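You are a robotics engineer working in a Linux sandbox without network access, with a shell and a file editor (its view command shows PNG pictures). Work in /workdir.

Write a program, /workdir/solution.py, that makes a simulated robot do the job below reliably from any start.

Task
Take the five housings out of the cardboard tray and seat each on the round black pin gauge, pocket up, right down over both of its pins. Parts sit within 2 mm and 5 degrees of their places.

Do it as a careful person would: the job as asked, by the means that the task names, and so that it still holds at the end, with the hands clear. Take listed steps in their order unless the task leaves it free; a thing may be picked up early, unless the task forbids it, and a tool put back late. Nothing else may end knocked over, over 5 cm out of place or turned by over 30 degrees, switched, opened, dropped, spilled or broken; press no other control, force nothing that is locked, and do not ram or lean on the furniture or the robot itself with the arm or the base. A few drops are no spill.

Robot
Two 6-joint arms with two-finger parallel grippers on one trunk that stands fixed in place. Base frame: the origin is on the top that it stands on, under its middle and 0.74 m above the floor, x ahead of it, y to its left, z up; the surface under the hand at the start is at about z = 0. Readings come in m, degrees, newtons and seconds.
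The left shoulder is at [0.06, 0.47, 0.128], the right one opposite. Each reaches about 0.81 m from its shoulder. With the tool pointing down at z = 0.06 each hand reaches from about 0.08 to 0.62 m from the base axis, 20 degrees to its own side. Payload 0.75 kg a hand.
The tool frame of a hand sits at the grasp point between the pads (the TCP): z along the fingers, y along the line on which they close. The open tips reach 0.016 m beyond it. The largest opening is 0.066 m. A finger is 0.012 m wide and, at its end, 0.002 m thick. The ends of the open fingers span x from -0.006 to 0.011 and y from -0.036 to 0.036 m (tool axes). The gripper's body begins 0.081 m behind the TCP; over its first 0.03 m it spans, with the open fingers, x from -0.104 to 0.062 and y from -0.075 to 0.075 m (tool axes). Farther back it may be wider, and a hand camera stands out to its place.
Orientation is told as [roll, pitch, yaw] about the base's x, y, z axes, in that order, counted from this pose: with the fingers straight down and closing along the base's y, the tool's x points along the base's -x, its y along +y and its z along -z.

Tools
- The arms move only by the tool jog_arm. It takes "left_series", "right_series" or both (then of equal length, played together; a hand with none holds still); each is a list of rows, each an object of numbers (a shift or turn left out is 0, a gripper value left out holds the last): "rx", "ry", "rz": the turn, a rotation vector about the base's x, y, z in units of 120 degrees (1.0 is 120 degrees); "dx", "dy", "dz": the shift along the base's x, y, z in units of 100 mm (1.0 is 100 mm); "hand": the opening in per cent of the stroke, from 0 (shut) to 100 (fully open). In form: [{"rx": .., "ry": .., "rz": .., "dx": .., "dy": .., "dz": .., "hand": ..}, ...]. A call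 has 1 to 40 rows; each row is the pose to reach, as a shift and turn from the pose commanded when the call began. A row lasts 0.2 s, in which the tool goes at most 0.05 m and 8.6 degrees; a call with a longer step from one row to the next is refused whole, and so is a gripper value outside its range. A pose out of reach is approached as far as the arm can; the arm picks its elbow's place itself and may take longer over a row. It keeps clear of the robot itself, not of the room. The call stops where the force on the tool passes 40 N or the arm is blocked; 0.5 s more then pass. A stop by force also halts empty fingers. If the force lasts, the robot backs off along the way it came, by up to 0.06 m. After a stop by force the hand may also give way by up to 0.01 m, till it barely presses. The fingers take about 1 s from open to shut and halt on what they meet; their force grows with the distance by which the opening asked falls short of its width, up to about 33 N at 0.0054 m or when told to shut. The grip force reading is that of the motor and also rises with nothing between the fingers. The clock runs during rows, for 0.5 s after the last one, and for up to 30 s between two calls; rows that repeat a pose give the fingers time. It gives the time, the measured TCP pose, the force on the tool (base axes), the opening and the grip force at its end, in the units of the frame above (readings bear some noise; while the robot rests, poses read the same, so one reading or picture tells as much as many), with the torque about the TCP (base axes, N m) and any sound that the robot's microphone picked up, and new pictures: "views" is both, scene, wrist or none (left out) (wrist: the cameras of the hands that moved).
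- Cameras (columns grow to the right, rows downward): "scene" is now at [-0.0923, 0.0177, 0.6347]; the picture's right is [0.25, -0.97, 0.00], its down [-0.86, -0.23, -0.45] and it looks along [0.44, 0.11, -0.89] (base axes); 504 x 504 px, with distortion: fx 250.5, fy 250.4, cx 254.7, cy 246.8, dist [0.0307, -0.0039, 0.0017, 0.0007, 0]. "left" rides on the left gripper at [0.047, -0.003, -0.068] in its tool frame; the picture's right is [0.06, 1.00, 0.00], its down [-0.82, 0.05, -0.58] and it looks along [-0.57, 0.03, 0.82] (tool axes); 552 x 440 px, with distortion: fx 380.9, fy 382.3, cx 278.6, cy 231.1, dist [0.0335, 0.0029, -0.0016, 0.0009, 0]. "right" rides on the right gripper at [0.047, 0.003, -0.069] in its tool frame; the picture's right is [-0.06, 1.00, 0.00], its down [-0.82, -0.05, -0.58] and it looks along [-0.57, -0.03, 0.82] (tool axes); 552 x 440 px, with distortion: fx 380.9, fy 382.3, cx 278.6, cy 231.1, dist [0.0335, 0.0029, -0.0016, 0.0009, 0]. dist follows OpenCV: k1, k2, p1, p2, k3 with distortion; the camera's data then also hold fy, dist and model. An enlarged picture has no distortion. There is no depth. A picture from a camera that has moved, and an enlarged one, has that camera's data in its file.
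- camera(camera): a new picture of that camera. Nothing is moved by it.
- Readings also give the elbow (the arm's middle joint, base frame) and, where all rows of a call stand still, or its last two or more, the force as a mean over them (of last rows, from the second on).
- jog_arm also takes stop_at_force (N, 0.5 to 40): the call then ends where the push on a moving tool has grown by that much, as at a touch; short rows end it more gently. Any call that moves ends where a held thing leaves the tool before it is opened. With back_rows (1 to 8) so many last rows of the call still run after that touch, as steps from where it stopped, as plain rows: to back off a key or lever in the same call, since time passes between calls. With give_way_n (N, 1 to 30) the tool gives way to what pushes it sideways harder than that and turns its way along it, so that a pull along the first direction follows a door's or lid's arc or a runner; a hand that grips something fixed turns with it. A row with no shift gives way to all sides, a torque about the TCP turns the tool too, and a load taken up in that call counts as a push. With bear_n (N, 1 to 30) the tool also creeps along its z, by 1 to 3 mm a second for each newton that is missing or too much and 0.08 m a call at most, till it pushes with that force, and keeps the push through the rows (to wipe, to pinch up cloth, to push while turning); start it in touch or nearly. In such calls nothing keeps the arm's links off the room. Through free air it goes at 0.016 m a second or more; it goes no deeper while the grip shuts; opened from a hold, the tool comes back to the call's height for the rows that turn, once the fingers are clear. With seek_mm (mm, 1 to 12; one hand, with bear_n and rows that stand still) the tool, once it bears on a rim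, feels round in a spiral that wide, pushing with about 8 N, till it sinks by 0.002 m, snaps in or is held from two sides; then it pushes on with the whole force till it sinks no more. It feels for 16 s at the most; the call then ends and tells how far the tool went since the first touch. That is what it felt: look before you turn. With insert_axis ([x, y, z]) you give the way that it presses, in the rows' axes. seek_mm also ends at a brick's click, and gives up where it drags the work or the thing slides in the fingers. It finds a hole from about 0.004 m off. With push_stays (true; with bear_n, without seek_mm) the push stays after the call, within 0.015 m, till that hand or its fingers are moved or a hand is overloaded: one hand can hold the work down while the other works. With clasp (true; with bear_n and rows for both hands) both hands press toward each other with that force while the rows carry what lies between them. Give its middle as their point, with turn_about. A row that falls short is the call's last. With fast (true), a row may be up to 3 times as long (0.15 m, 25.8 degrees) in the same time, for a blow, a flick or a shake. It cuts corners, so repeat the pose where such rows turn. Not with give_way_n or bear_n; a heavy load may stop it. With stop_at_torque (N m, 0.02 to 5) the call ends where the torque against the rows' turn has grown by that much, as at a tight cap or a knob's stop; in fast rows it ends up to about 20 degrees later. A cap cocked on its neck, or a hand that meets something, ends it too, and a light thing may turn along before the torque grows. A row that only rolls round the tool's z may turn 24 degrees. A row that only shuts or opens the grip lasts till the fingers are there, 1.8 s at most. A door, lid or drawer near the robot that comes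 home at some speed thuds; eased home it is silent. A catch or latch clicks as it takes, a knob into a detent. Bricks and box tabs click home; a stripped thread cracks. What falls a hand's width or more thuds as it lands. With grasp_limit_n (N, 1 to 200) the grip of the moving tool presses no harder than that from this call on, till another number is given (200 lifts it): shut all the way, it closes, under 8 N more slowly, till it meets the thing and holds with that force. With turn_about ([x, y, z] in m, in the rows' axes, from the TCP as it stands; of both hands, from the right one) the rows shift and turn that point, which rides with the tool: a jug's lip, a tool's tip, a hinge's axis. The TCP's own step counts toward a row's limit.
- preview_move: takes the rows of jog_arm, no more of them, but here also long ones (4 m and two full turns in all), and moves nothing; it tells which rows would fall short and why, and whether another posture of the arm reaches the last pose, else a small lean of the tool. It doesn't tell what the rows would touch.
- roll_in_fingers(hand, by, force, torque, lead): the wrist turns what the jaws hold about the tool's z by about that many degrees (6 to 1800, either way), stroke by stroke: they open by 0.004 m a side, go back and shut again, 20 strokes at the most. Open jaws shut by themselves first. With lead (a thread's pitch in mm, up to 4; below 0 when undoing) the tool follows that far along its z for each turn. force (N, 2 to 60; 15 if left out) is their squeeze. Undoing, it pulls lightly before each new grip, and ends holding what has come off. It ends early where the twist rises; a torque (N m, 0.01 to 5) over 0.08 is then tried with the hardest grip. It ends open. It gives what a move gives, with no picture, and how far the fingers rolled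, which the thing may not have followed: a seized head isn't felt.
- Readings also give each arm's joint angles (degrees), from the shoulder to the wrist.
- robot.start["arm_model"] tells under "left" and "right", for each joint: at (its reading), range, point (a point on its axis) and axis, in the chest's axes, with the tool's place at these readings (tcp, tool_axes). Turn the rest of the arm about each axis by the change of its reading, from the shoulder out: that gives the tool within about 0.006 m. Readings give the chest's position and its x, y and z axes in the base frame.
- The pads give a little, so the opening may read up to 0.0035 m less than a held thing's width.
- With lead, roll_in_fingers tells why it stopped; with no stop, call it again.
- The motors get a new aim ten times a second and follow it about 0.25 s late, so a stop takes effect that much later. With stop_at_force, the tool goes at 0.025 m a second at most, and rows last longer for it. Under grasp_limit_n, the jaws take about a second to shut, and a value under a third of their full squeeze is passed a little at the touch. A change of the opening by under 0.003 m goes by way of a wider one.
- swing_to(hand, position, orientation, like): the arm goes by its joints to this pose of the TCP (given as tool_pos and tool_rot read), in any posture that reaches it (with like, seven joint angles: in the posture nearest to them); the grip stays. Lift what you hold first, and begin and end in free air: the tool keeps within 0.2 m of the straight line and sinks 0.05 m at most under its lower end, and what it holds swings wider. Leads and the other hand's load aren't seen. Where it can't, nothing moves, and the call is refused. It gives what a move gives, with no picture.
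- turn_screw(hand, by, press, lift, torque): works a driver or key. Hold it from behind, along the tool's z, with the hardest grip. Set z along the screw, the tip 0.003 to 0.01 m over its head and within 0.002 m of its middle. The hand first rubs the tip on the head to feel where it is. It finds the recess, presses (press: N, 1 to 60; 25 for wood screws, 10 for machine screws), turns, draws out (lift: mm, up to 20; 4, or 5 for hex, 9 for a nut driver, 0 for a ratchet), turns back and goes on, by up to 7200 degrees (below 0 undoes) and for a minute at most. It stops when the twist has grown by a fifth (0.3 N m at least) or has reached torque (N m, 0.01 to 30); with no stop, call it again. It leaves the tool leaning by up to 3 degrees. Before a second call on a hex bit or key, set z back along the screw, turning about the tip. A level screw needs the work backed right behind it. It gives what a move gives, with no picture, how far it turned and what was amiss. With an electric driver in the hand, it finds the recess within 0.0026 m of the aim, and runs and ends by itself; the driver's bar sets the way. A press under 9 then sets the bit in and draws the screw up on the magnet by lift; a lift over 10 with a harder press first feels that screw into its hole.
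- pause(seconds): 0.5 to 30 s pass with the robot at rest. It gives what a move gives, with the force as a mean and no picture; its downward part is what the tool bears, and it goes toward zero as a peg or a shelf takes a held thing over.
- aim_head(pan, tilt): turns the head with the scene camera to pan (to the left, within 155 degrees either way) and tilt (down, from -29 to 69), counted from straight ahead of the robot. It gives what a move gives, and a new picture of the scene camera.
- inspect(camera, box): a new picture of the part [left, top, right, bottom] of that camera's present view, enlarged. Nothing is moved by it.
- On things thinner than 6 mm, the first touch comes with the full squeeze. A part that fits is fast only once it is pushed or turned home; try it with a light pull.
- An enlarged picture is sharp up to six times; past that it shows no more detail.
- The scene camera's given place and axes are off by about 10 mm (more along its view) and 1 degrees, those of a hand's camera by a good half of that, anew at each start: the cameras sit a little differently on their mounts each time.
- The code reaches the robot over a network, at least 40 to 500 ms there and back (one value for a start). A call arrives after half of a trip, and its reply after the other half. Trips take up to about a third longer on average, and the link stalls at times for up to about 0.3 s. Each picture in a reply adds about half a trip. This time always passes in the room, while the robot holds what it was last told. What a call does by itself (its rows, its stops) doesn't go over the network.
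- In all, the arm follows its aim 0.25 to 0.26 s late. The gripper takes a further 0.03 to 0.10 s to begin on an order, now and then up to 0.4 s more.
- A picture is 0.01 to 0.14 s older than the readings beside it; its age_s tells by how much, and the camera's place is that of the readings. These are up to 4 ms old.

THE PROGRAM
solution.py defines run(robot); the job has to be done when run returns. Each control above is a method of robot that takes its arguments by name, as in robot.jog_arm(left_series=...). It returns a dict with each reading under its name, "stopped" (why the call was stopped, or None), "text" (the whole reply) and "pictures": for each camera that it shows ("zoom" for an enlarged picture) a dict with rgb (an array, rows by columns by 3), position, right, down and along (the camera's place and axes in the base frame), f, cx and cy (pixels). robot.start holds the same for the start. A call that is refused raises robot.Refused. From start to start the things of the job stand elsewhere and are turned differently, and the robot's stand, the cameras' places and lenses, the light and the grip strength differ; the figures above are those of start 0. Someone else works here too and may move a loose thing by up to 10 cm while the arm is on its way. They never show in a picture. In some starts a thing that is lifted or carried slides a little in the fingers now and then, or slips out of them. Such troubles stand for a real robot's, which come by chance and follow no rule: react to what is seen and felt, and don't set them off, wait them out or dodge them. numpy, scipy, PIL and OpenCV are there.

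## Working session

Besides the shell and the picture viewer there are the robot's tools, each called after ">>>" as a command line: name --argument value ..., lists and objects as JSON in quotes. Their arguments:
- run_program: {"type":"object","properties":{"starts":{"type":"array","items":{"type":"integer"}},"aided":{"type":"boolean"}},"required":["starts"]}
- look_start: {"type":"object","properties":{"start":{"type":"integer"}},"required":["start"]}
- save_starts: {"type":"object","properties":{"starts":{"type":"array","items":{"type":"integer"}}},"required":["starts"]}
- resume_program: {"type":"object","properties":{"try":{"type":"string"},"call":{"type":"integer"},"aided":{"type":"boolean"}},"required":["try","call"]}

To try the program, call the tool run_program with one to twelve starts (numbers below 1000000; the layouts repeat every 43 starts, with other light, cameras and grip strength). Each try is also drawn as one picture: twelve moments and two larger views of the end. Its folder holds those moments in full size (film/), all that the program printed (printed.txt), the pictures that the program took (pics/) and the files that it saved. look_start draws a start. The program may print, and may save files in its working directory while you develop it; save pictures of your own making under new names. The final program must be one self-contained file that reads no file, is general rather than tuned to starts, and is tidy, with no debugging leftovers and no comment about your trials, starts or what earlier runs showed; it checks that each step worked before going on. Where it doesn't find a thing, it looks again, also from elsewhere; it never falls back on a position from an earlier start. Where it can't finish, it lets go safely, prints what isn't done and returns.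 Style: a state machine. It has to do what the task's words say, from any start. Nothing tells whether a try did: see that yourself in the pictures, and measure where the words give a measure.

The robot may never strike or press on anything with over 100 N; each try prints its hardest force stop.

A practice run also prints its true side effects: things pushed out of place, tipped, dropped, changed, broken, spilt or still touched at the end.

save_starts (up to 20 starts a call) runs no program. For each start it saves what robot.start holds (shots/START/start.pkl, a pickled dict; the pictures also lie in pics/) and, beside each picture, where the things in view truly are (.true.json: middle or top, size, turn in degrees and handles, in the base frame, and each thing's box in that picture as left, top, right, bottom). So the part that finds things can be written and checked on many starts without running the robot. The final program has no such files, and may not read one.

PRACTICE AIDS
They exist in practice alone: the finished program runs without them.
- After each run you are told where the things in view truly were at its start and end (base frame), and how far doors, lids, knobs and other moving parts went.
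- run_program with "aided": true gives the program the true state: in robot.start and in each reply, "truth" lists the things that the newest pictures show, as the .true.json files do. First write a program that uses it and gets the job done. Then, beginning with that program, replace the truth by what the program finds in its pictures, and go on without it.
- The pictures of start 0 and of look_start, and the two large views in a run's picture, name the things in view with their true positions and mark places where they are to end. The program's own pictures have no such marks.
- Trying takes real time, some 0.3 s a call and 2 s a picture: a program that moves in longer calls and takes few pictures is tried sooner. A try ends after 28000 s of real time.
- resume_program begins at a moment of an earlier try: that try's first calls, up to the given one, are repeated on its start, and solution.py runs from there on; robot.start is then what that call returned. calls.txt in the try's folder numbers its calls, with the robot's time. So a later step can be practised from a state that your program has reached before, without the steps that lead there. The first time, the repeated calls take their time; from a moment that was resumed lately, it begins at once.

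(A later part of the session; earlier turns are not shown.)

```bash
cd /workdir && cat src/a_geometry.py src/b_vision.py | head -520
```

```text
"""Seat five housings on the pin gauge.

The head camera surveys the bench. A housing that the gauge's arm cannot take across its
diameter is first carried, pinched by its rim, to a free spot. Every grip and every seating
is guided by the hand camera, which measures the parts against models of their edges.
All lengths are in metres and all poses are 4 x 4 matrices.
"""
import itertools
from dataclasses import dataclass

import cv2
import numpy as np
from scipy import ndimage
from scipy.spatial.transform import Rotation

COUNT = 5
DEG = np.pi / 180

# Housing. Origin: on the bore's axis at the underside; x points to the ear.
BODY_RADIUS, POCKET_RADIUS, STEP_RADIUS = 0.0253, 0.02345, 0.0212
HOUSING_HEIGHT, STEP_HEIGHT = 0.017, 0.0093
EAR_OFFSET, EAR_RADIUS = 0.0338, 0.0071
NOTCH, NOTCH_HEIGHT = (217, 263), 0.0127
MIDDLE = np.array([0, 0, HOUSING_HEIGHT / 2])
SCREW_HOLES = [(-0.01681, 0.00986, 0.0091), (-0.00653, -0.01819, 0.0091)]

# Gauge. Origin: the middle of the plate's top; x points to one of the stations.
PLATE_RADIUS, PLATE_HEIGHT = 0.1052, 0.0175
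STATION_RADIUS, SCREW_RADIUS = 0.06765, 0.0934
BORE_PIN_HEIGHT, EAR_PIN_HEIGHT = 0.0119, 0.009

# Tray. Origin: the middle of its underside; y runs along it.
TRAY_OUTER, TRAY_INNER = np.array([0.1013, 0.2297]), np.array([0.0994, 0.2174])
TRAY_HEIGHT, TRAY_FLOOR = 0.05, 0.003

# Gripper. The grip frame has the tool's axes and lies midway between the fingertips.
TIP_IN_TOOL = np.array([0.0036, 0.0, 0.016])
STROKE = 0.066
POINTING_DOWN = np.diag([-1.0, 1.0, -1.0, 1.0])


# ---------------------------------------------------------------- poses

def frame(position=(0, 0, 0), turn=(0, 0, 0)):
    """The pose with this position and rotation vector."""
    pose = np.eye(4)
    pose[:3, :3] = cv2.Rodrigues(np.asarray(turn, float))[0]
    pose[:3, 3] = position
    return pose


def level_frame(position, yaw):
    return frame(position, (0, 0, yaw))


def frame_from_axes(axes, position):
    left, _, right = np.linalg.svd(np.asarray(axes, float).T)
    pose = frame(position)
    pose[:3, :3] = left @ right
    return pose


def inverse(pose):
    return np.linalg.inv(pose)


def place(pose, points):
    return np.asarray(points, float) @ pose[:3, :3].T + pose[:3, 3]


def turn_of(pose):
    return Rotation.from_matrix(pose[:3, :3]).as_rotvec()


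def yaw_of(pose):
    return np.arctan2(pose[1, 0] - pose[0, 1], pose[0, 0] + pose[1, 1])


def tilt_of(pose):
    return np.arccos(np.clip(pose[2, 2], -1, 1))


def toppled(pose):
    return tilt_of(pose) > 20 * DEG


def difference(goal, pose):
    """Shift and rotation vector, in the outer axes, that take pose to goal."""
    return np.r_[goal[:3, 3] - pose[:3, 3], turn_of(goal @ inverse(pose))]


def moved(pose, shift=(0, 0, 0), turn=(0, 0, 0)):
    """The pose shifted, and turned about its own origin, in the outer axes."""
    result = frame(turn=turn) @ pose
    result[:3, 3] = pose[:3, 3] + shift
    return result


def raised(pose, height):
    return moved(pose, (0, 0, height))


def unit(vector):
    return vector / np.linalg.norm(vector)


def spacing(first, second):
    """Horizontal distance between two poses."""
    return np.linalg.norm(first[:2, 3] - second[:2, 3])


def station(number):
    """A seated housing's pose in the gauge's frame."""
    return level_frame((0, 0, 0), number * 2 * np.pi / COUNT) @ level_frame((STATION_RADIUS, 0, 0), np.pi)


def span(reach, step):
    """Values a step apart about zero, within reach of it."""
    count = int(reach / step + 1e-6)
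    return np.arange(-count, count + 1) * step


def grid(*axes):
    return np.stack(np.meshgrid(*axes, indexing="ij"), -1).reshape(-1, len(axes))


# ---------------------------------------------------------------- pictures

def sample(image, pixels):
    """Bilinear samples of an image; zero outside it."""
    flat = np.clip(np.asarray(pixels, np.float32).reshape(-1, 2), -1e4, 1e4)
    count = len(flat)
    padded = np.pad(flat, ((0, -count % 1024), (0, 0))).reshape(-1, 1024, 2)
    values = cv2.remap(image, padded, None, cv2.INTER_LINEAR, borderMode=cv2.BORDER_CONSTANT)
    return values.reshape(-1, *image.shape[2:])[:count].reshape(np.shape(pixels)[:-1] + image.shape[2:])


def direction_field(image, blur, faint=0.02):
    """Edge directions as doubled-angle vectors, near unit length on any distinct edge."""
    smooth = np.log(cv2.GaussianBlur(image.astype(np.float32), (0, 0), blur) + 15)
    slope = cv2.Sobel(smooth, cv2.CV_32F, 1, 0) / 8 + 1j * cv2.Sobel(smooth, cv2.CV_32F, 0, 1) / 8
    doubled = (slope ** 2).sum(2)
    doubled /= np.abs(doubled) + faint ** 2
    return np.dstack([doubled.real, doubled.imag]).astype(np.float32)


def doubled_angles(normals):
    return np.c_[normals[:, 0] ** 2 - normals[:, 1] ** 2, 2 * normals[:, 0] * normals[:, 1]]


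def distinctness(strength):
    return np.clip((strength - 0.02) / 0.06, 0, 1)


def camera_pose(picture):
    return frame_from_axes([picture["right"], picture["down"], picture["along"]], picture["position"])


def peaks(score, reach, least):
    """Indices of the local maxima of an array, best first."""
    found = np.argwhere((score == ndimage.maximum_filter(score, reach)) & (score > least))
    return found[np.argsort(-score[tuple(found.T)])]


class View:
    """A picture together with the believed pose of its camera."""

    def __init__(self, picture, pose):
        self.rgb = picture["rgb"]
        self.pose = pose
        self.focal = np.array([picture["f"], picture.get("fy", picture["f"])], float)
        self.centre = np.array([picture["cx"], picture["cy"]], float)
        self.distortion = np.array(picture.get("dist", np.zeros(5)), float)
        self.size = np.array(self.rgb.shape[1::-1])
        self.smooth = cv2.GaussianBlur(self.rgb.astype(np.float32), (0, 0), 0.7)
        self.clear = np.zeros(self.rgb.shape[:2], np.float32)
        self.clear[3:-3, 3:-3] = 1
        self.field = direction_field(self.rgb, 1.0, min(0.03, 0.01 + 0.0002 * np.median(self.rgb)))

    @property
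    def eye(self):
        return self.pose[:3, 3]

    def project(self, points):
        local = (np.asarray(points, float) - self.eye) @ self.pose[:3, :3]
        x, y = np.moveaxis(np.clip(local[..., :2] / np.maximum(local[..., 2:], 1e-3), -2, 2), -1, 0)
        k1, k2, p1, p2, k3 = self.distortion
        r = x * x + y * y
        gain = 1 + r * (k1 + r * (k2 + r * k3))
        bent = [x * gain + 2 * p1 * x * y + p2 * (r + 2 * x * x), y * gain + p1 * (r + 2 * y * y) + 2 * p2 * x * y]
        return np.stack(bent, -1) * self.focal + self.centre

    def pixels_per_metre(self, point):
        return self.focal[0] / max((point - self.eye) @ self.pose[:3, 2], 0.02)

    def shows(self, pixels):
        return sample(self.clear, pixels) > 0.99

    def hide(self, points, margin=3):
        """Leave out the part of the picture that the hull of these points covers."""
        points = np.linspace(points[:, None], points[None], 40).reshape(-1, 3)
        local = place(inverse(self.pose), points)
        ahead = np.abs(local[:, :2]).max(1) < 1.5 * local[:, 2]
        if ahead.any():
            hull = cv2.convexHull(np.round(self.project(points[ahead])).astype(np.int32))
            cv2.fillConvexPoly(self.clear, hull, 0)
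            cv2.polylines(self.clear, [hull], True, 0, 2 * margin)

    def plan(self, low, high, height, step):
        """The level plane at this height seen from above: places, colours and what is in view."""
        xs, ys = (np.arange(a, b, step) for a, b in zip(low, high))
        points = grid(xs, ys, [height]).reshape(len(xs), len(ys), 3)
        shrink = self.pixels_per_metre(points[len(xs) // 2, len(ys) // 2]) * step
        image = cv2.GaussianBlur(self.rgb.astype(np.float32), (0, 0), max(0.3, 0.4 * shrink))
        pixels = self.project(points)
        return points, sample(image, pixels), self.shows(pixels)


# ---------------------------------------------------------------- edge models

def leeway(shift, height, tilt, turn):
    """How far a thing may be from an expected pose, in its own axes; the angles are in degrees."""
    return np.array([shift, shift, height, tilt * DEG, tilt * DEG, turn * DEG])


class Outline:
    """Points on a thing's edges, with tangents, and the names of the parts they lie on.

    sense is +1 where the picture is darker to the tangent's right, -1 where it is brighter,
    and 0 where it may be either.
    """

    def __init__(self, pieces, facing=None):
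        self.pieces, self.facing = pieces, facing
        self.points = np.vstack([piece[1] for piece in pieces])
        self.tangents = np.vstack([piece[2] for piece in pieces])
        self.parts = np.concatenate([[piece[0]] * len(piece[1]) for piece in pieces])
        self.sense = np.concatenate([np.broadcast_to(piece[3], len(piece[1])) for piece in pieces])

    def only(self, *parts):
        return Outline([piece for piece in self.pieces if piece[0] in parts], self.facing)

    def on(self, *parts):
        return np.isin(self.parts, parts)

    def piece(self, part, chosen, pose):
        """The chosen points, moved by a pose, as a piece of another outline."""
        return part, place(pose, self.points[chosen]), self.tangents[chosen] @ pose[:3, :3].T, self.sense[chosen]

    def faces(self, view, pose):
        """Which points the thing itself does not hide."""
        return self.facing(self, place(inverse(pose), view.eye)) if self.facing else np.ones(len(self.points), bool)

    def project(self, view, pose):
        """Pixels, unit normals and visibility of the points."""
        pixels = view.project(place(pose, self.points))
        along = view.project(place(pose, self.points + 1e-4 * self.tangents)) - pixels
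        along /= np.linalg.norm(along, axis=1, keepdims=True) + 1e-12
        return pixels, np.c_[-along[:, 1], along[:, 0]], view.shows(pixels) & self.faces(view, pose)

    def agreement(self, view, pose):
        """How well the picture's edges run along each point that shows, from -1 to 1."""
        pixels, normals, shown = self.project(view, pose)
        return (sample(view.field, pixels) * doubled_angles(normals)).sum(1)[shown]

    def quality(self, view, pose, least_share=0.3):
        """Mean agreement, lessened where less than this share of the points shows."""
        values = self.agreement(view, pose)
        return values.sum() / max(len(values), least_share * len(self.points))

    def support(self, view, pose):
        """Mean agreement, lessened where few points show or the edges all run one way, as on a wall."""
        pixels, normals, shown = self.project(view, pose)
        directions = doubled_angles(normals[shown])
        values = (sample(view.field, pixels)[shown] * directions).sum(1)
        weights = np.maximum(values, 0)
        straightness = np.linalg.norm(weights @ directions) / (weights.sum() + 1e-9)
        return (values.sum() * (1 - straightness ** 4) + 9) / (len(values) + 30)

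    def slopes(self, view, pose, pixels, normals):
        """How the points move along their normals as the thing shifts and turns."""
        nudged = np.array([place(pose @ frame(nudge[:3], nudge[3:]), self.points) for nudge in np.eye(6) * 1e-5])
        return ((view.project(nudged) - pixels) * normals).sum(2).T * 1e5

    def edges_across(self, view, pixels, normals, reach):
        """The edges on each point's normal, in half pixels: their offsets and their strengths."""
        steps = np.arange(-reach - 1, reach + 1.1, 0.5)
        profile = sample(view.smooth, pixels[:, None] + normals[:, None] * steps[:, None])
        slope = (profile[:, :-2] - profile[:, 2:]) / (profile.mean((1, 2), keepdims=True) + 20)
        strength = np.linalg.norm(slope, axis=2)
        before, top, after = strength[:, :-2], strength[:, 1:-1], strength[:, 2:]
        peak = (top > before) & (top >= after) & (slope[:, 1:-1].sum(2) * self.sense[:, None] >= 0)
        return steps[2:-2] + 0.25 * np.clip((before - after) / np.minimum(before - 2 * top + after, -1e-9), -1, 1), top * peak

    def slide(self, view, pose, reach, count=20):
        """The pose, shifted level by up to reach in so many steps, at which the edges agree best."""
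        pixels, normals, _ = self.project(view, pose)
        chosen = self.faces(view, pose)
        steps = span(reach, max(reach / count, 1.2 / view.pixels_per_metre(pose[:3, 3])))
        shifts = grid(steps, steps, [0])
        moves = view.project(pose[:3, 3] + shifts) - view.project(pose[:3, 3])
        field = sample(cv2.copyTo(view.field, np.uint8(view.clear)), pixels[chosen] + moves[:, None])
        return moved(pose, shifts[(field.reshape(len(shifts), -1) @ doubled_angles(normals[chosen]).ravel()).argmax()])

    def explore(self, view, pose, slack):
        """The best of many fits begun around a pose, as a single one may catch on a parallel edge."""
        pixels, normals, shown = self.project(view, pose)
        if not shown.any():
            return pose
        spread = 0.001 * view.pixels_per_metre(pose[:3, 3])
        reach = int(5 * spread) + 4
        offsets, strength = self.edges_across(view, pixels, normals, reach)
        places = pixels[:, None] + normals[:, None] * offsets[..., None]
        along = (sample(view.field, places) * doubled_angles(normals)[:, None]).sum(2)
        edges = (distinctness(strength) * np.maximum(along, 0) * view.shows(places))[shown]
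        slopes = self.slopes(view, pose, pixels, normals)[shown]
        normal, stiffness = slopes.T @ slopes, np.diag(slack ** -2.0)
        scatter = np.linalg.cholesky(np.linalg.inv(stiffness + normal / (len(edges) * spread ** 2)))
        changes = np.vstack([np.zeros(6), np.random.default_rng(0).standard_normal((200, 6)) @ scatter.T])
        solver = np.linalg.inv(normal + 10 * stiffness)

        def read(table):
            columns = np.round(2 * (changes @ slopes.T + reach)).astype(int)
            return table[np.arange(len(table)), np.clip(columns, 0, 4 * reach)]

        for width in (0.35 * spread + 0.8, 0.9):
            hills = ndimage.gaussian_filter1d(edges, 2 * width, axis=1) * 5 * width
            pull = np.gradient(hills, 0.5, axis=1) * width ** 2
            for _ in range(10):
                changes += (2 * read(pull) @ slopes - 10 * changes @ stiffness) @ solver
        best = changes[(read(hills).mean(1) - 0.01 * ((changes / slack) ** 2).sum(1)).argmax()]
        return pose @ frame(best[:3], best[3:])

    def fit(self, view, pose, reaches, slack):
        """Refine a pose by the edges within each of these reaches, in pixels, in turn."""
        start, change, stiffness = pose, np.zeros(6), slack ** -2.0
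        for reach in reaches:
            pixels, normals, shown = self.project(view, pose)
            offsets, strength = self.edges_across(view, pixels, normals, np.ceil(reach))
            best = np.arange(len(pixels)), (np.sqrt(strength) * np.exp(-(offsets / reach) ** 2)).argmax(1)
            gaps, weight = offsets[best], shown * distinctness(strength[best]) / max(1.0, reach / 2) ** 2
            slopes, step = self.slopes(view, pose, pixels, normals), np.zeros(6)
            for scale in reach * np.array([0.6, 0.4, 0.25, 0.2, 0.2]):
                trust = weight / (1 + ((gaps - slopes @ step) / scale) ** 2)
                normal = slopes.T @ (slopes * trust[:, None]) + np.diag(stiffness)
                step = np.linalg.solve(normal, slopes.T @ (gaps * trust) - stiffness * change)
            change = change + step
            pose = start @ frame(change[:3], change[3:])
        return pose


def arc(part, centre, radius, count, gaps=(), sense=0):
    degrees = (np.arange(count) + 0.5) * 360 / count
    for low, high in gaps:
        degrees = degrees[(degrees - low) % 360 > high - low]
    cos, sin, zero = np.cos(degrees * DEG), np.sin(degrees * DEG), 0 * degrees
    return part, np.asarray(centre) + radius * np.c_[cos, sin, zero], np.c_[-sin, cos, zero], sense


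def line(part, start, end, count, sense=0):
    start, end = np.array(start), np.array(end)
    tangent = (end - start) / np.linalg.norm(end - start)
    return part, np.linspace(start, end, count), np.tile(tangent, (count, 1)), sense


def outward_facing(outline, eye):
    """Cosine between the line of sight and each point's level outward normal."""
    sight = eye - outline.points
    outward = np.cross(outline.tangents, (0, 0, 1))
    return (sight * outward).sum(1) / np.linalg.norm(sight, axis=1)


def housing_facing(outline, eye):
    points, sight = outline.points, eye - outline.points

    def radius_at(height):
        crossing = points + sight * ((height - points[:, 2]) / sight[:, 2])[:, None]
        return np.hypot(crossing[:, 0], crossing[:, 1])

    shown = ~outline.on("step", "floor", "boss", "hole") | (radius_at(HOUSING_HEIGHT) < POCKET_RADIUS - 0.0008)
    shown &= ~outline.on("foot") | (outward_facing(outline, eye) > 0.12)
    return shown & ~(outline.on("floor") & (radius_at(0.0082) < 0.0085))


def gauge_facing(outline, eye):
    facing = outward_facing(outline, eye)
    return np.select([outline.on("foot"), outline.on("edge")], [facing > 0.1, facing < -0.05], True)


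def tray_facing(outline, eye):
    return ~outline.on("foot") | (outward_facing(outline, eye) > 0.1)


def housing_outline():
    """The edges that show from above."""
    top, ear = (0, 0, HOUSING_HEIGHT), (EAR_OFFSET, 0, HOUSING_HEIGHT + 0.0001)
    gap = (NOTCH[0] - 12, NOTCH[1] + 3)
    return Outline([
        arc("rim", top, BODY_RADIUS, 110, [gap, (-16, 16)]),
        arc("pocket", top, POCKET_RADIUS, 100, [gap], sense=-1),
        arc("foot", (0, 0, 0.0003), BODY_RADIUS, 70, [(-35, 35)]),
        arc("step", (0, 0, STEP_HEIGHT), STEP_RADIUS, 50, [(139, 160), (240, 261)]),
        arc("floor", (0, 0, 0.00278), 0.01257, 40),
        arc("boss", (0, 0, 0.00822), 0.00778, 36),
        arc("boss", (0, 0, 0.00822), 0.00517, 36),
        arc("ear", ear, EAR_RADIUS, 40, [(130, 230)]),
        arc("ear", ear, 0.00431, 30),
        *(arc("hole", hole, 0.00123, 12, sense=-1) for hole in SCREW_HOLES),
    ], housing_facing)


def side_pieces():
    """The housing's further edges, which show from the side or from behind."""
    ear = (EAR_OFFSET, 0, 0)
    corners = BODY_RADIUS * np.c_[np.cos(np.radians(NOTCH)), np.sin(np.radians(NOTCH))]
    return [arc("bore", (0, 0, 0), 0.00517, 24), arc("ear", ear, EAR_RADIUS, 30, [(130, 230)]), arc("ear", ear, 0.00431, 18),
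            arc("notch", (0, 0, NOTCH_HEIGHT), BODY_RADIUS, 110, [(NOTCH[1], NOTCH[0] + 360)]),
            *(line("notch", (*corner, 0.0135), (*corner, 0.0165), 3) for corner in corners)]


def gauge_marks():
    """Middles of the bright spots: bore pin tops, ear pin tops and screw heads."""
    rings = [(STATION_RADIUS, BORE_PIN_HEIGHT, 0), (STATION_RADIUS - EAR_OFFSET, EAR_PIN_HEIGHT, 0), (SCREW_RADIUS, 0.001, 0.5)]
    return np.array([[place(level_frame((0, 0, 0), (k + phase) * 2 * np.pi / COUNT), (radius, 0, height))
                      for k in range(COUNT)] for radius, height, phase in rings])


def gauge_outline():
    pieces = [arc("edge", (0, 0, -0.0006), PLATE_RADIUS, 120), arc("foot", (0, 0, -PLATE_HEIGHT), PLATE_RADIUS, 120)]
    for bore_pin, ear_pin, screw in zip(*GAUGE_MARKS):
        pieces += [arc("pin", bore_pin, 0.0029, 16, sense=1), arc("pin", ear_pin, 0.0023, 14, sense=1),
                   arc("screw", screw, 0.00405, 28, sense=1)]
    return Outline(pieces, gauge_facing)


def tray_outline():
    corners = TRAY_OUTER * [(1, -1), (1, 1), (-1, 1), (-1, -1)]
    pieces = []
    for start, end, top in zip(corners, np.roll(corners, -1, 0), (0.0495, 0.0455) * 2):
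        start, end = start + 0.04 * (end - start), end + 0.04 * (start - end)
        count = int(np.linalg.norm(end - start) / 0.008)
        pieces += [line("rim", (*start, top), (*end, top), count), line("foot", (*start, 0), (*end, 0), count)]
    return Outline(pieces, tray_facing)


def finger_outline(opening):
    """The fingers' silhouette as the hand camera sees it, in the grip frame."""
    inner = opening / 2 - 0.00013
    top, top_way = np.array([0.005, inner + 0.00135, 0]), np.array([0.199, 0.434, -1])
    low, low_way = np.array([-0.00494, inner, 0]), np.array([-0.358, 0.097, -1])
    sides = [(top + 0.024 * top_way, top + 0.003 * top_way, 16), ((0.003, inner, 0), (-0.003, inner, 0), 10),
             (low + 0.003 * low_way, low + 0.04 * low_way, 18)]
    return Outline([line("finger", np.multiply(start, (1, side, 1)), np.multiply(end, (1, side, 1)), count, -side)
                    for side in (-1, 1) for start, end, count in sides])


def finger_corners(opening, side, length=0.06):
    """Corners of one finger's wedge in the grip frame."""
    inner = opening / 2
    tip = grid([-0.005, 0.005], [inner, inner + 0.002], [0])
    root = grid([-0.005 - 0.36 * length, 0.005 + 0.22 * length], [inner + 0.09 * length, inner + 0.002 + 0.42 * length], [-length])
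    return np.vstack([tip, root]) * (1, side, 1)


GAUGE_MARKS = gauge_marks()
HOUSING, GAUGE, TRAY = housing_outline(), gauge_outline(), tray_outline()
RINGS, HEADING_MARKS = HOUSING.only("rim", "pocket", "foot", "step", "floor", "boss"), HOUSING.only("ear", "hole")
SIDE_PIECES = side_pieces()
PINS = GAUGE.only("pin", "screw")
BODY_HULL = np.vstack([arc("", (0, 0, z), BODY_RADIUS, 24)[1] for z in (0, HOUSING_HEIGHT)])
EAR_HULL = np.vstack([arc("", (x, 0, z), EAR_RADIUS, 12)[1] for z in (0, HOUSING_HEIGHT) for x in (0.024, EAR_OFFSET)])


def hide_housing(view, pose):
    view.hide(place(pose, BODY_HULL))
    view.hide(place(pose, EAR_HULL))


def lowest(pose):
    """The height of a housing's lowest point."""
    return place(pose, np.vstack([BODY_HULL, EAR_HULL]))[:, 2].min()


def unrest(pose):
    """How far a housing's body and ear are from both touching a level floor."""
    return abs(place(pose, EAR_HULL)[:, 2].min() - place(pose, BODY_HULL)[:, 2].min())


def flanks(part, eye, middle, radius):
    """The two lines at which the housing's body or ear turns away from an eye."""
    x, y = eye[:2] - middle
    angles = np.arctan2(y, x) + np.arccos(min(radius / np.hypot(x, y), 1)) * np.array([-1, 1])
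    return [line(part, (*foot, 0.002), (*foot, 0.015), 9) for foot in middle + radius * np.c_[np.cos(angles), np.sin(angles)]]


def behind(points, eye, middle, radius):
    """Which points the housing's body or ear hides from an eye."""
    sight, offset = eye - points, points[:, :2] - middle
    first, last = np.sort(np.clip((np.array([0.0005, HOUSING_HEIGHT - 0.0005]) - points[:, 2:]) / sight[:, 2:], 0, 1)).T
    nearest = np.clip(-(offset * sight[:, :2]).sum(1) / (sight[:, :2] ** 2).sum(1), first, last)
    return (last > first) & (np.linalg.norm(offset + nearest[:, None] * sight[:, :2], axis=1) < radius - 0.00003)


def housing_shown(view, pose):
    """The edges that a housing shows in a view from any side, evenly spread in the picture."""
    eye, body, ear = place(inverse(pose), view.eye), ((0, 0), BODY_RADIUS), ((EAR_OFFSET, 0), EAR_RADIUS)
    whole = Outline(HOUSING.pieces + SIDE_PIECES + flanks("flank", eye, *body) + flanks("ear", eye, *ear))
    shown = np.where(whole.on("step", "floor", "boss", "hole"), housing_facing(whole, eye) & (eye[2] > HOUSING_HEIGHT),
                     ~behind(whole.points, eye, *body) & ~behind(whole.points, eye, *ear))
    cells = np.round(view.project(place(pose, whole.points)) / (0.0015 * view.pixels_per_metre(pose[:3, 3]))) @ (1, 1e4)
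    chosen = np.flatnonzero(shown)[np.unique(cells[shown], return_index=True)[1]]
    marks = whole.on("ear", "hole", "notch")[chosen]
    return Outline([whole.piece("body", chosen[~marks], np.eye(4)), whole.piece("mark", chosen[marks], np.eye(4))])


# ---------------------------------------------------------------- finding things

GOOD_FIT, CLEAR_FIT = 0.5, 0.57
```

```bash
cd /workdir && sed -n '393,600p' src/b_vision.py
```

```text
def find_fingers(view, grip, opening):
    """The grip frame's pose, searched near where it is expected, and the fit's quality."""
    outline = finger_outline(opening)
    _, normals, _ = outline.project(view, grip)
    across = 3 * normals * outline.sense[:, None]
    brightness = np.log(view.smooth.max(2) + 10)
    shift = np.zeros(3)
    for steps in (span(0.021, 0.0015), span(0.0015, 0.0005)):
        shifts = shift + grid(steps, steps, steps)
        pixels = view.project(place(grip, outline.points + shifts[:, None]))
        contrast = sample(brightness, pixels - across) - sample(brightness, pixels + across)
        shift = shifts[np.clip(contrast, -0.5, 0.5).mean(1).argmax()]
    pose = outline.fit(view, grip @ frame(shift), (4, 3, 2, 2), leeway(0.01, 0.01, 0.23, 0.23))
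    return pose, outline.quality(view, pose)


def ring_scores(field, radii):
    """At each pixel, how well circles of these radii about it follow the picture's edges."""
    half = int(max(radii)) + 3
    down, right = np.mgrid[-half:half + 1, -half:half + 1]
    weight = sum(np.exp(-((np.hypot(down, right) - radius) / 0.8) ** 2) for radius in radii)
    doubled = np.exp(2j * np.arctan2(down, right)) * weight / weight.sum()
    return sum(cv2.filter2D(field[..., k], -1, kernel.astype(np.float32), borderType=cv2.BORDER_CONSTANT)
               for k, kernel in enumerate((doubled.real, doubled.imag)))


def find_rims(view, low, high, floor, scales, step, least):
    """Level poses, best first, at which a housing's rim may lie."""
    points, image, seen = view.plan(low, high, floor + HOUSING_HEIGHT, step)
    field = direction_field(image, 0.8, 0.03) * ndimage.binary_erosion(seen, iterations=2)[..., None]
    scores = np.stack([ring_scores(field, np.array([BODY_RADIUS, POCKET_RADIUS]) * scale / step) for scale in scales])
    reach = int(0.006 / step) | 1
    return [frame(view.eye + (points[row, column] - view.eye) / scales[k] - (0, 0, HOUSING_HEIGHT))
            for k, row, column in peaks(scores, (3, reach, reach), least)]


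@dataclass
class Sighting:
    pose: np.ndarray
    quality: float


def best_of(*sightings):
    return max(sightings, key=lambda seen: seen.quality)


def heading_score(view, pose):
    """How much the ear and the screw holes speak for this heading, or against it; 0 if hidden."""
    return (HEADING_MARKS.agreement(view, pose) - 0.3).sum() / len(HEADING_MARKS.points)


def measure_from_aside(view, pose, slack):
    """Fit a housing that does not turn its pocket to the camera. A hidden ear is taken to rest on the floor."""
    def score(option):
        return (housing_shown(view, option).agreement(view, option) - 0.3).sum() - 200 * unrest(option)

    body = housing_shown(view, pose).only("body")
    pose = body.explore(view, body.slide(view, pose, slack[0]), slack)
    pose = max((pose @ level_frame((0, 0, 0), yaw) for yaw in sorted(span(slack[5], 4 * DEG), key=abs)), key=score)
    pose = housing_shown(view, pose).fit(view, pose, (2.5, 2, 1.5, 1.5), slack)
    return Sighting(pose, housing_shown(view, pose).support(view, pose))


def measure_housing(view, pose, slack):
    """Fit a housing that is within this leeway of a pose."""
    eye = place(inverse(pose), view.eye)
    if eye[2] < 0.55 * np.linalg.norm(eye):
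        return measure_from_aside(view, pose, slack)
    pose = RINGS.explore(view, RINGS.slide(view, pose, slack[0]), slack)
    if RINGS.quality(view, pose) > 0.3:
        turned = [pose @ level_frame((0, 0, 0), yaw) for yaw in sorted(span(slack[5], 2 * DEG), key=abs)]
        pose = HOUSING.fit(view, max(turned, key=lambda option: heading_score(view, option)), (2.5, 2, 1.5, 1.5), slack)
    return Sighting(pose, HOUSING.quality(view, pose, 0.45) + min(heading_score(view, pose), 0))


def find_housings(view, low, high, floor, scales, slack, tries=14):
    """The housings in a region of the picture, best first."""
    found = []
    for rim in find_rims(view, low, high, floor, scales, 0.001, 0.2)[:tries]:
        if not any(seen.quality > 0.7 and spacing(seen.pose, rim) < 0.035 for seen in found):
            found.append(measure_housing(view, rim, slack))
    return distinct(found)


def find_busy_places(view, low, high):
    """Places, best first, where edges of all directions crowd together as they do on a housing."""
    points, image, seen = view.plan(low, high, BODY_RADIUS, 0.001)
    field = direction_field(image, 0.8, 0.03) * ndimage.binary_erosion(seen, iterations=2)[..., None]
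    means = cv2.GaussianBlur(np.dstack([field, np.linalg.norm(field, axis=2)]), (0, 0), 15, borderType=cv2.BORDER_CONSTANT)
    return [points[row, column] for row, column in peaks(means[..., 2] - np.linalg.norm(means[..., :2], axis=2), 31, 0.06)]


def find_toppled(view, spot, floor):
    """The housing, lying any way on a floor, that best explains the picture about a place."""
    def slid(pose, reach):
        body = housing_shown(view, pose).only("body")
        shifted = body.slide(view, pose, reach, 22)
        shifted = moved(shifted, turn=np.cross(unit(pose[:3, 3] - view.eye), unit(shifted[:3, 3] - view.eye)))
        return Sighting(shifted, body.support(view, shifted))

    poses, sight = [], spot - view.eye
    for k in np.arange(0.5, 400):
        pose = level_frame((0, 0, 0), 2.4 * k) @ frame(turn=(0, np.arccos(1 - k / 200), 0)) @ frame(-MIDDLE)
        poses.append(moved(pose, spot + sight * (floor - place(pose, BODY_HULL)[:, 2].min() - spot[2]) / sight[2]))
    for reach, count in ((0.033, 80), (0.008, 8)):
        poses = [seen.pose for seen in sorted((slid(pose, reach) for pose in poses), key=lambda seen: -seen.quality)[:count]]
    slack = leeway(0.003, 0.003, 5, 180)
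    best = best_of(*(measure_housing(view, pose, slack) for pose in poses))
    return best_of(best, measure_housing(view, best.pose @ frame(2 * MIDDLE, (np.pi, 0, 0)), slack))


def distinct(sightings):
    """The good sightings, best first, one for each place."""
    kept = []
    for seen in sorted(sightings, key=lambda seen: -seen.quality):
        if seen.quality > GOOD_FIT and all(spacing(seen.pose, other.pose) > 0.035 for other in kept):
            kept.append(seen)
    return kept


def find_discs(view, low, high):
    """Places, best first, of dark discs of the gauge's size."""
    step = 0.003
    points, image, seen = view.plan(low, high, PLATE_HEIGHT, step)
    field = direction_field(image, 1.0, 0.04) * seen[..., None]
    rings = np.max([ring_scores(field, [PLATE_RADIUS * scale / step]) for scale in (0.95, 0.975, 1, 1.025, 1.05)], 0)
    brightness = np.log(image.mean(2) + 10)
    dark = cv2.blur(brightness, (45, 45)) < np.median(brightness[seen])
    return [points[row, column] for row, column in peaks(rings * dark, 31, 0.3)]


def spot_image(view, point):
    """Small spots that are brighter than their surroundings, as the pin tops and screws are."""
    size = int(0.012 * view.pixels_per_metre(point)) | 1
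    brightness = np.log(view.smooth.min(2) + 15)
    kernel = cv2.getStructuringElement(cv2.MORPH_ELLIPSE, (size, size))
    return np.clip(cv2.morphologyEx(brightness, cv2.MORPH_TOPHAT, kernel) - 0.15, 0, 0.4) * view.clear


def find_gauge(view, pose, shift, turn):
    """The gauge, searched by its pins and screws within this shift and turn of a pose."""
    marks = GAUGE_MARKS.reshape(-1, 3)
    spots = spot_image(view, pose[:3, 3])
    scale = view.pixels_per_metre(pose[:3, 3])
    sight = unit(pose[:3, 3] - view.eye)
    step = 0.003
    blurred = np.sqrt(cv2.GaussianBlur(spots, (0, 0), 0.8 * step * scale))
    shifts = grid(span(shift, step), span(shift, step), [0])
    depth = np.linalg.norm(pose[:3, 3] - view.eye)
    options = []
    for yaw, stretch in grid(span(turn, 2 * DEG), span(0.12, 0.03)):
        turned = moved(pose, sight * depth * stretch, (0, 0, yaw))
        scores = sample(blurred, view.project(place(turned, marks) + shifts[:, None])).sum(1)
        options.append((scores.max(), moved(turned, shifts[scores.argmax()])))
    options.sort(key=lambda option: -option[0])
    reaches = np.geomspace(max(2.0, 0.004 * scale), 1.5, 7)
    fits = [GAUGE.fit(view, option, reaches, leeway(0.02, 0.02, 6, 6)) for _, option in options[:4]]
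    return best_of(*(Sighting(fit, PINS.quality(view, fit, 0.17)) for fit in fits))


def measure_gauge(view, pose, stations, slack):
    """Fit the gauge, within this leeway of a pose, together with the housings on these stations."""
    clear, pieces = view.clear.copy(), []
    for seat in sorted(map(station, stations), key=lambda seat: spacing(pose @ seat, view.pose)):
        pieces.append(HOUSING.piece("mark", HOUSING.project(view, pose @ seat)[2], seat))
        hide_housing(view, pose @ seat)
    shown, marks = GAUGE.project(view, pose)[2], GAUGE.on("pin", "screw")
    whole = Outline(pieces + [GAUGE.piece("mark", shown & marks, np.eye(4)), GAUGE.piece("plate", shown & ~marks, np.eye(4))])
    view.clear = clear
    pose = whole.fit(view, whole.explore(view, whole.slide(view, pose, slack[0]), slack), (2.5, 2, 1.5, 1.5), slack)
    values = whole.only("mark").agreement(view, pose)
    return Sighting(pose, values.sum() / max(len(values), 100))


def find_tray(view, low, high):
    """The tray, found by its brown inside."""
    points, image, seen = view.plan(low, high, TRAY_HEIGHT, 0.003)
    warmth = np.log(image[..., 0] + 10) - np.log(image[..., 2] + 10)
    warmth = cv2.GaussianBlur(warmth, (0, 0), 1.0) * seen
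    usual, warmest = np.percentile(warmth[seen], [60, 98.5])
    labels, count = ndimage.label(ndimage.binary_opening(warmth > usual + 0.6 * (warmest - usual)))
    if not count:
        return None
    inside = points[labels == np.bincount(labels[labels > 0]).argmax()][:, :2]
    centre, sides, degrees = cv2.minAreaRect(inside.astype(np.float32))
    rough = level_frame((*centre, 0), (degrees + 90 * (sides[0] > sides[1])) * DEG)
    options = [rough @ frame((x, y, 0)) for x, y in grid(span(0.012, 0.004), span(0.036, 0.004))]
    options.sort(key=lambda option: -TRAY.quality(view, option))
    fits = [TRAY.fit(view, option, (3, 2, 2, 1.5), leeway(0.02, 0.0005, 0.17, 6)) for option in options[:3]]
    return best_of(*(Sighting(pose, TRAY.quality(view, pose)) for pose in fits))
```

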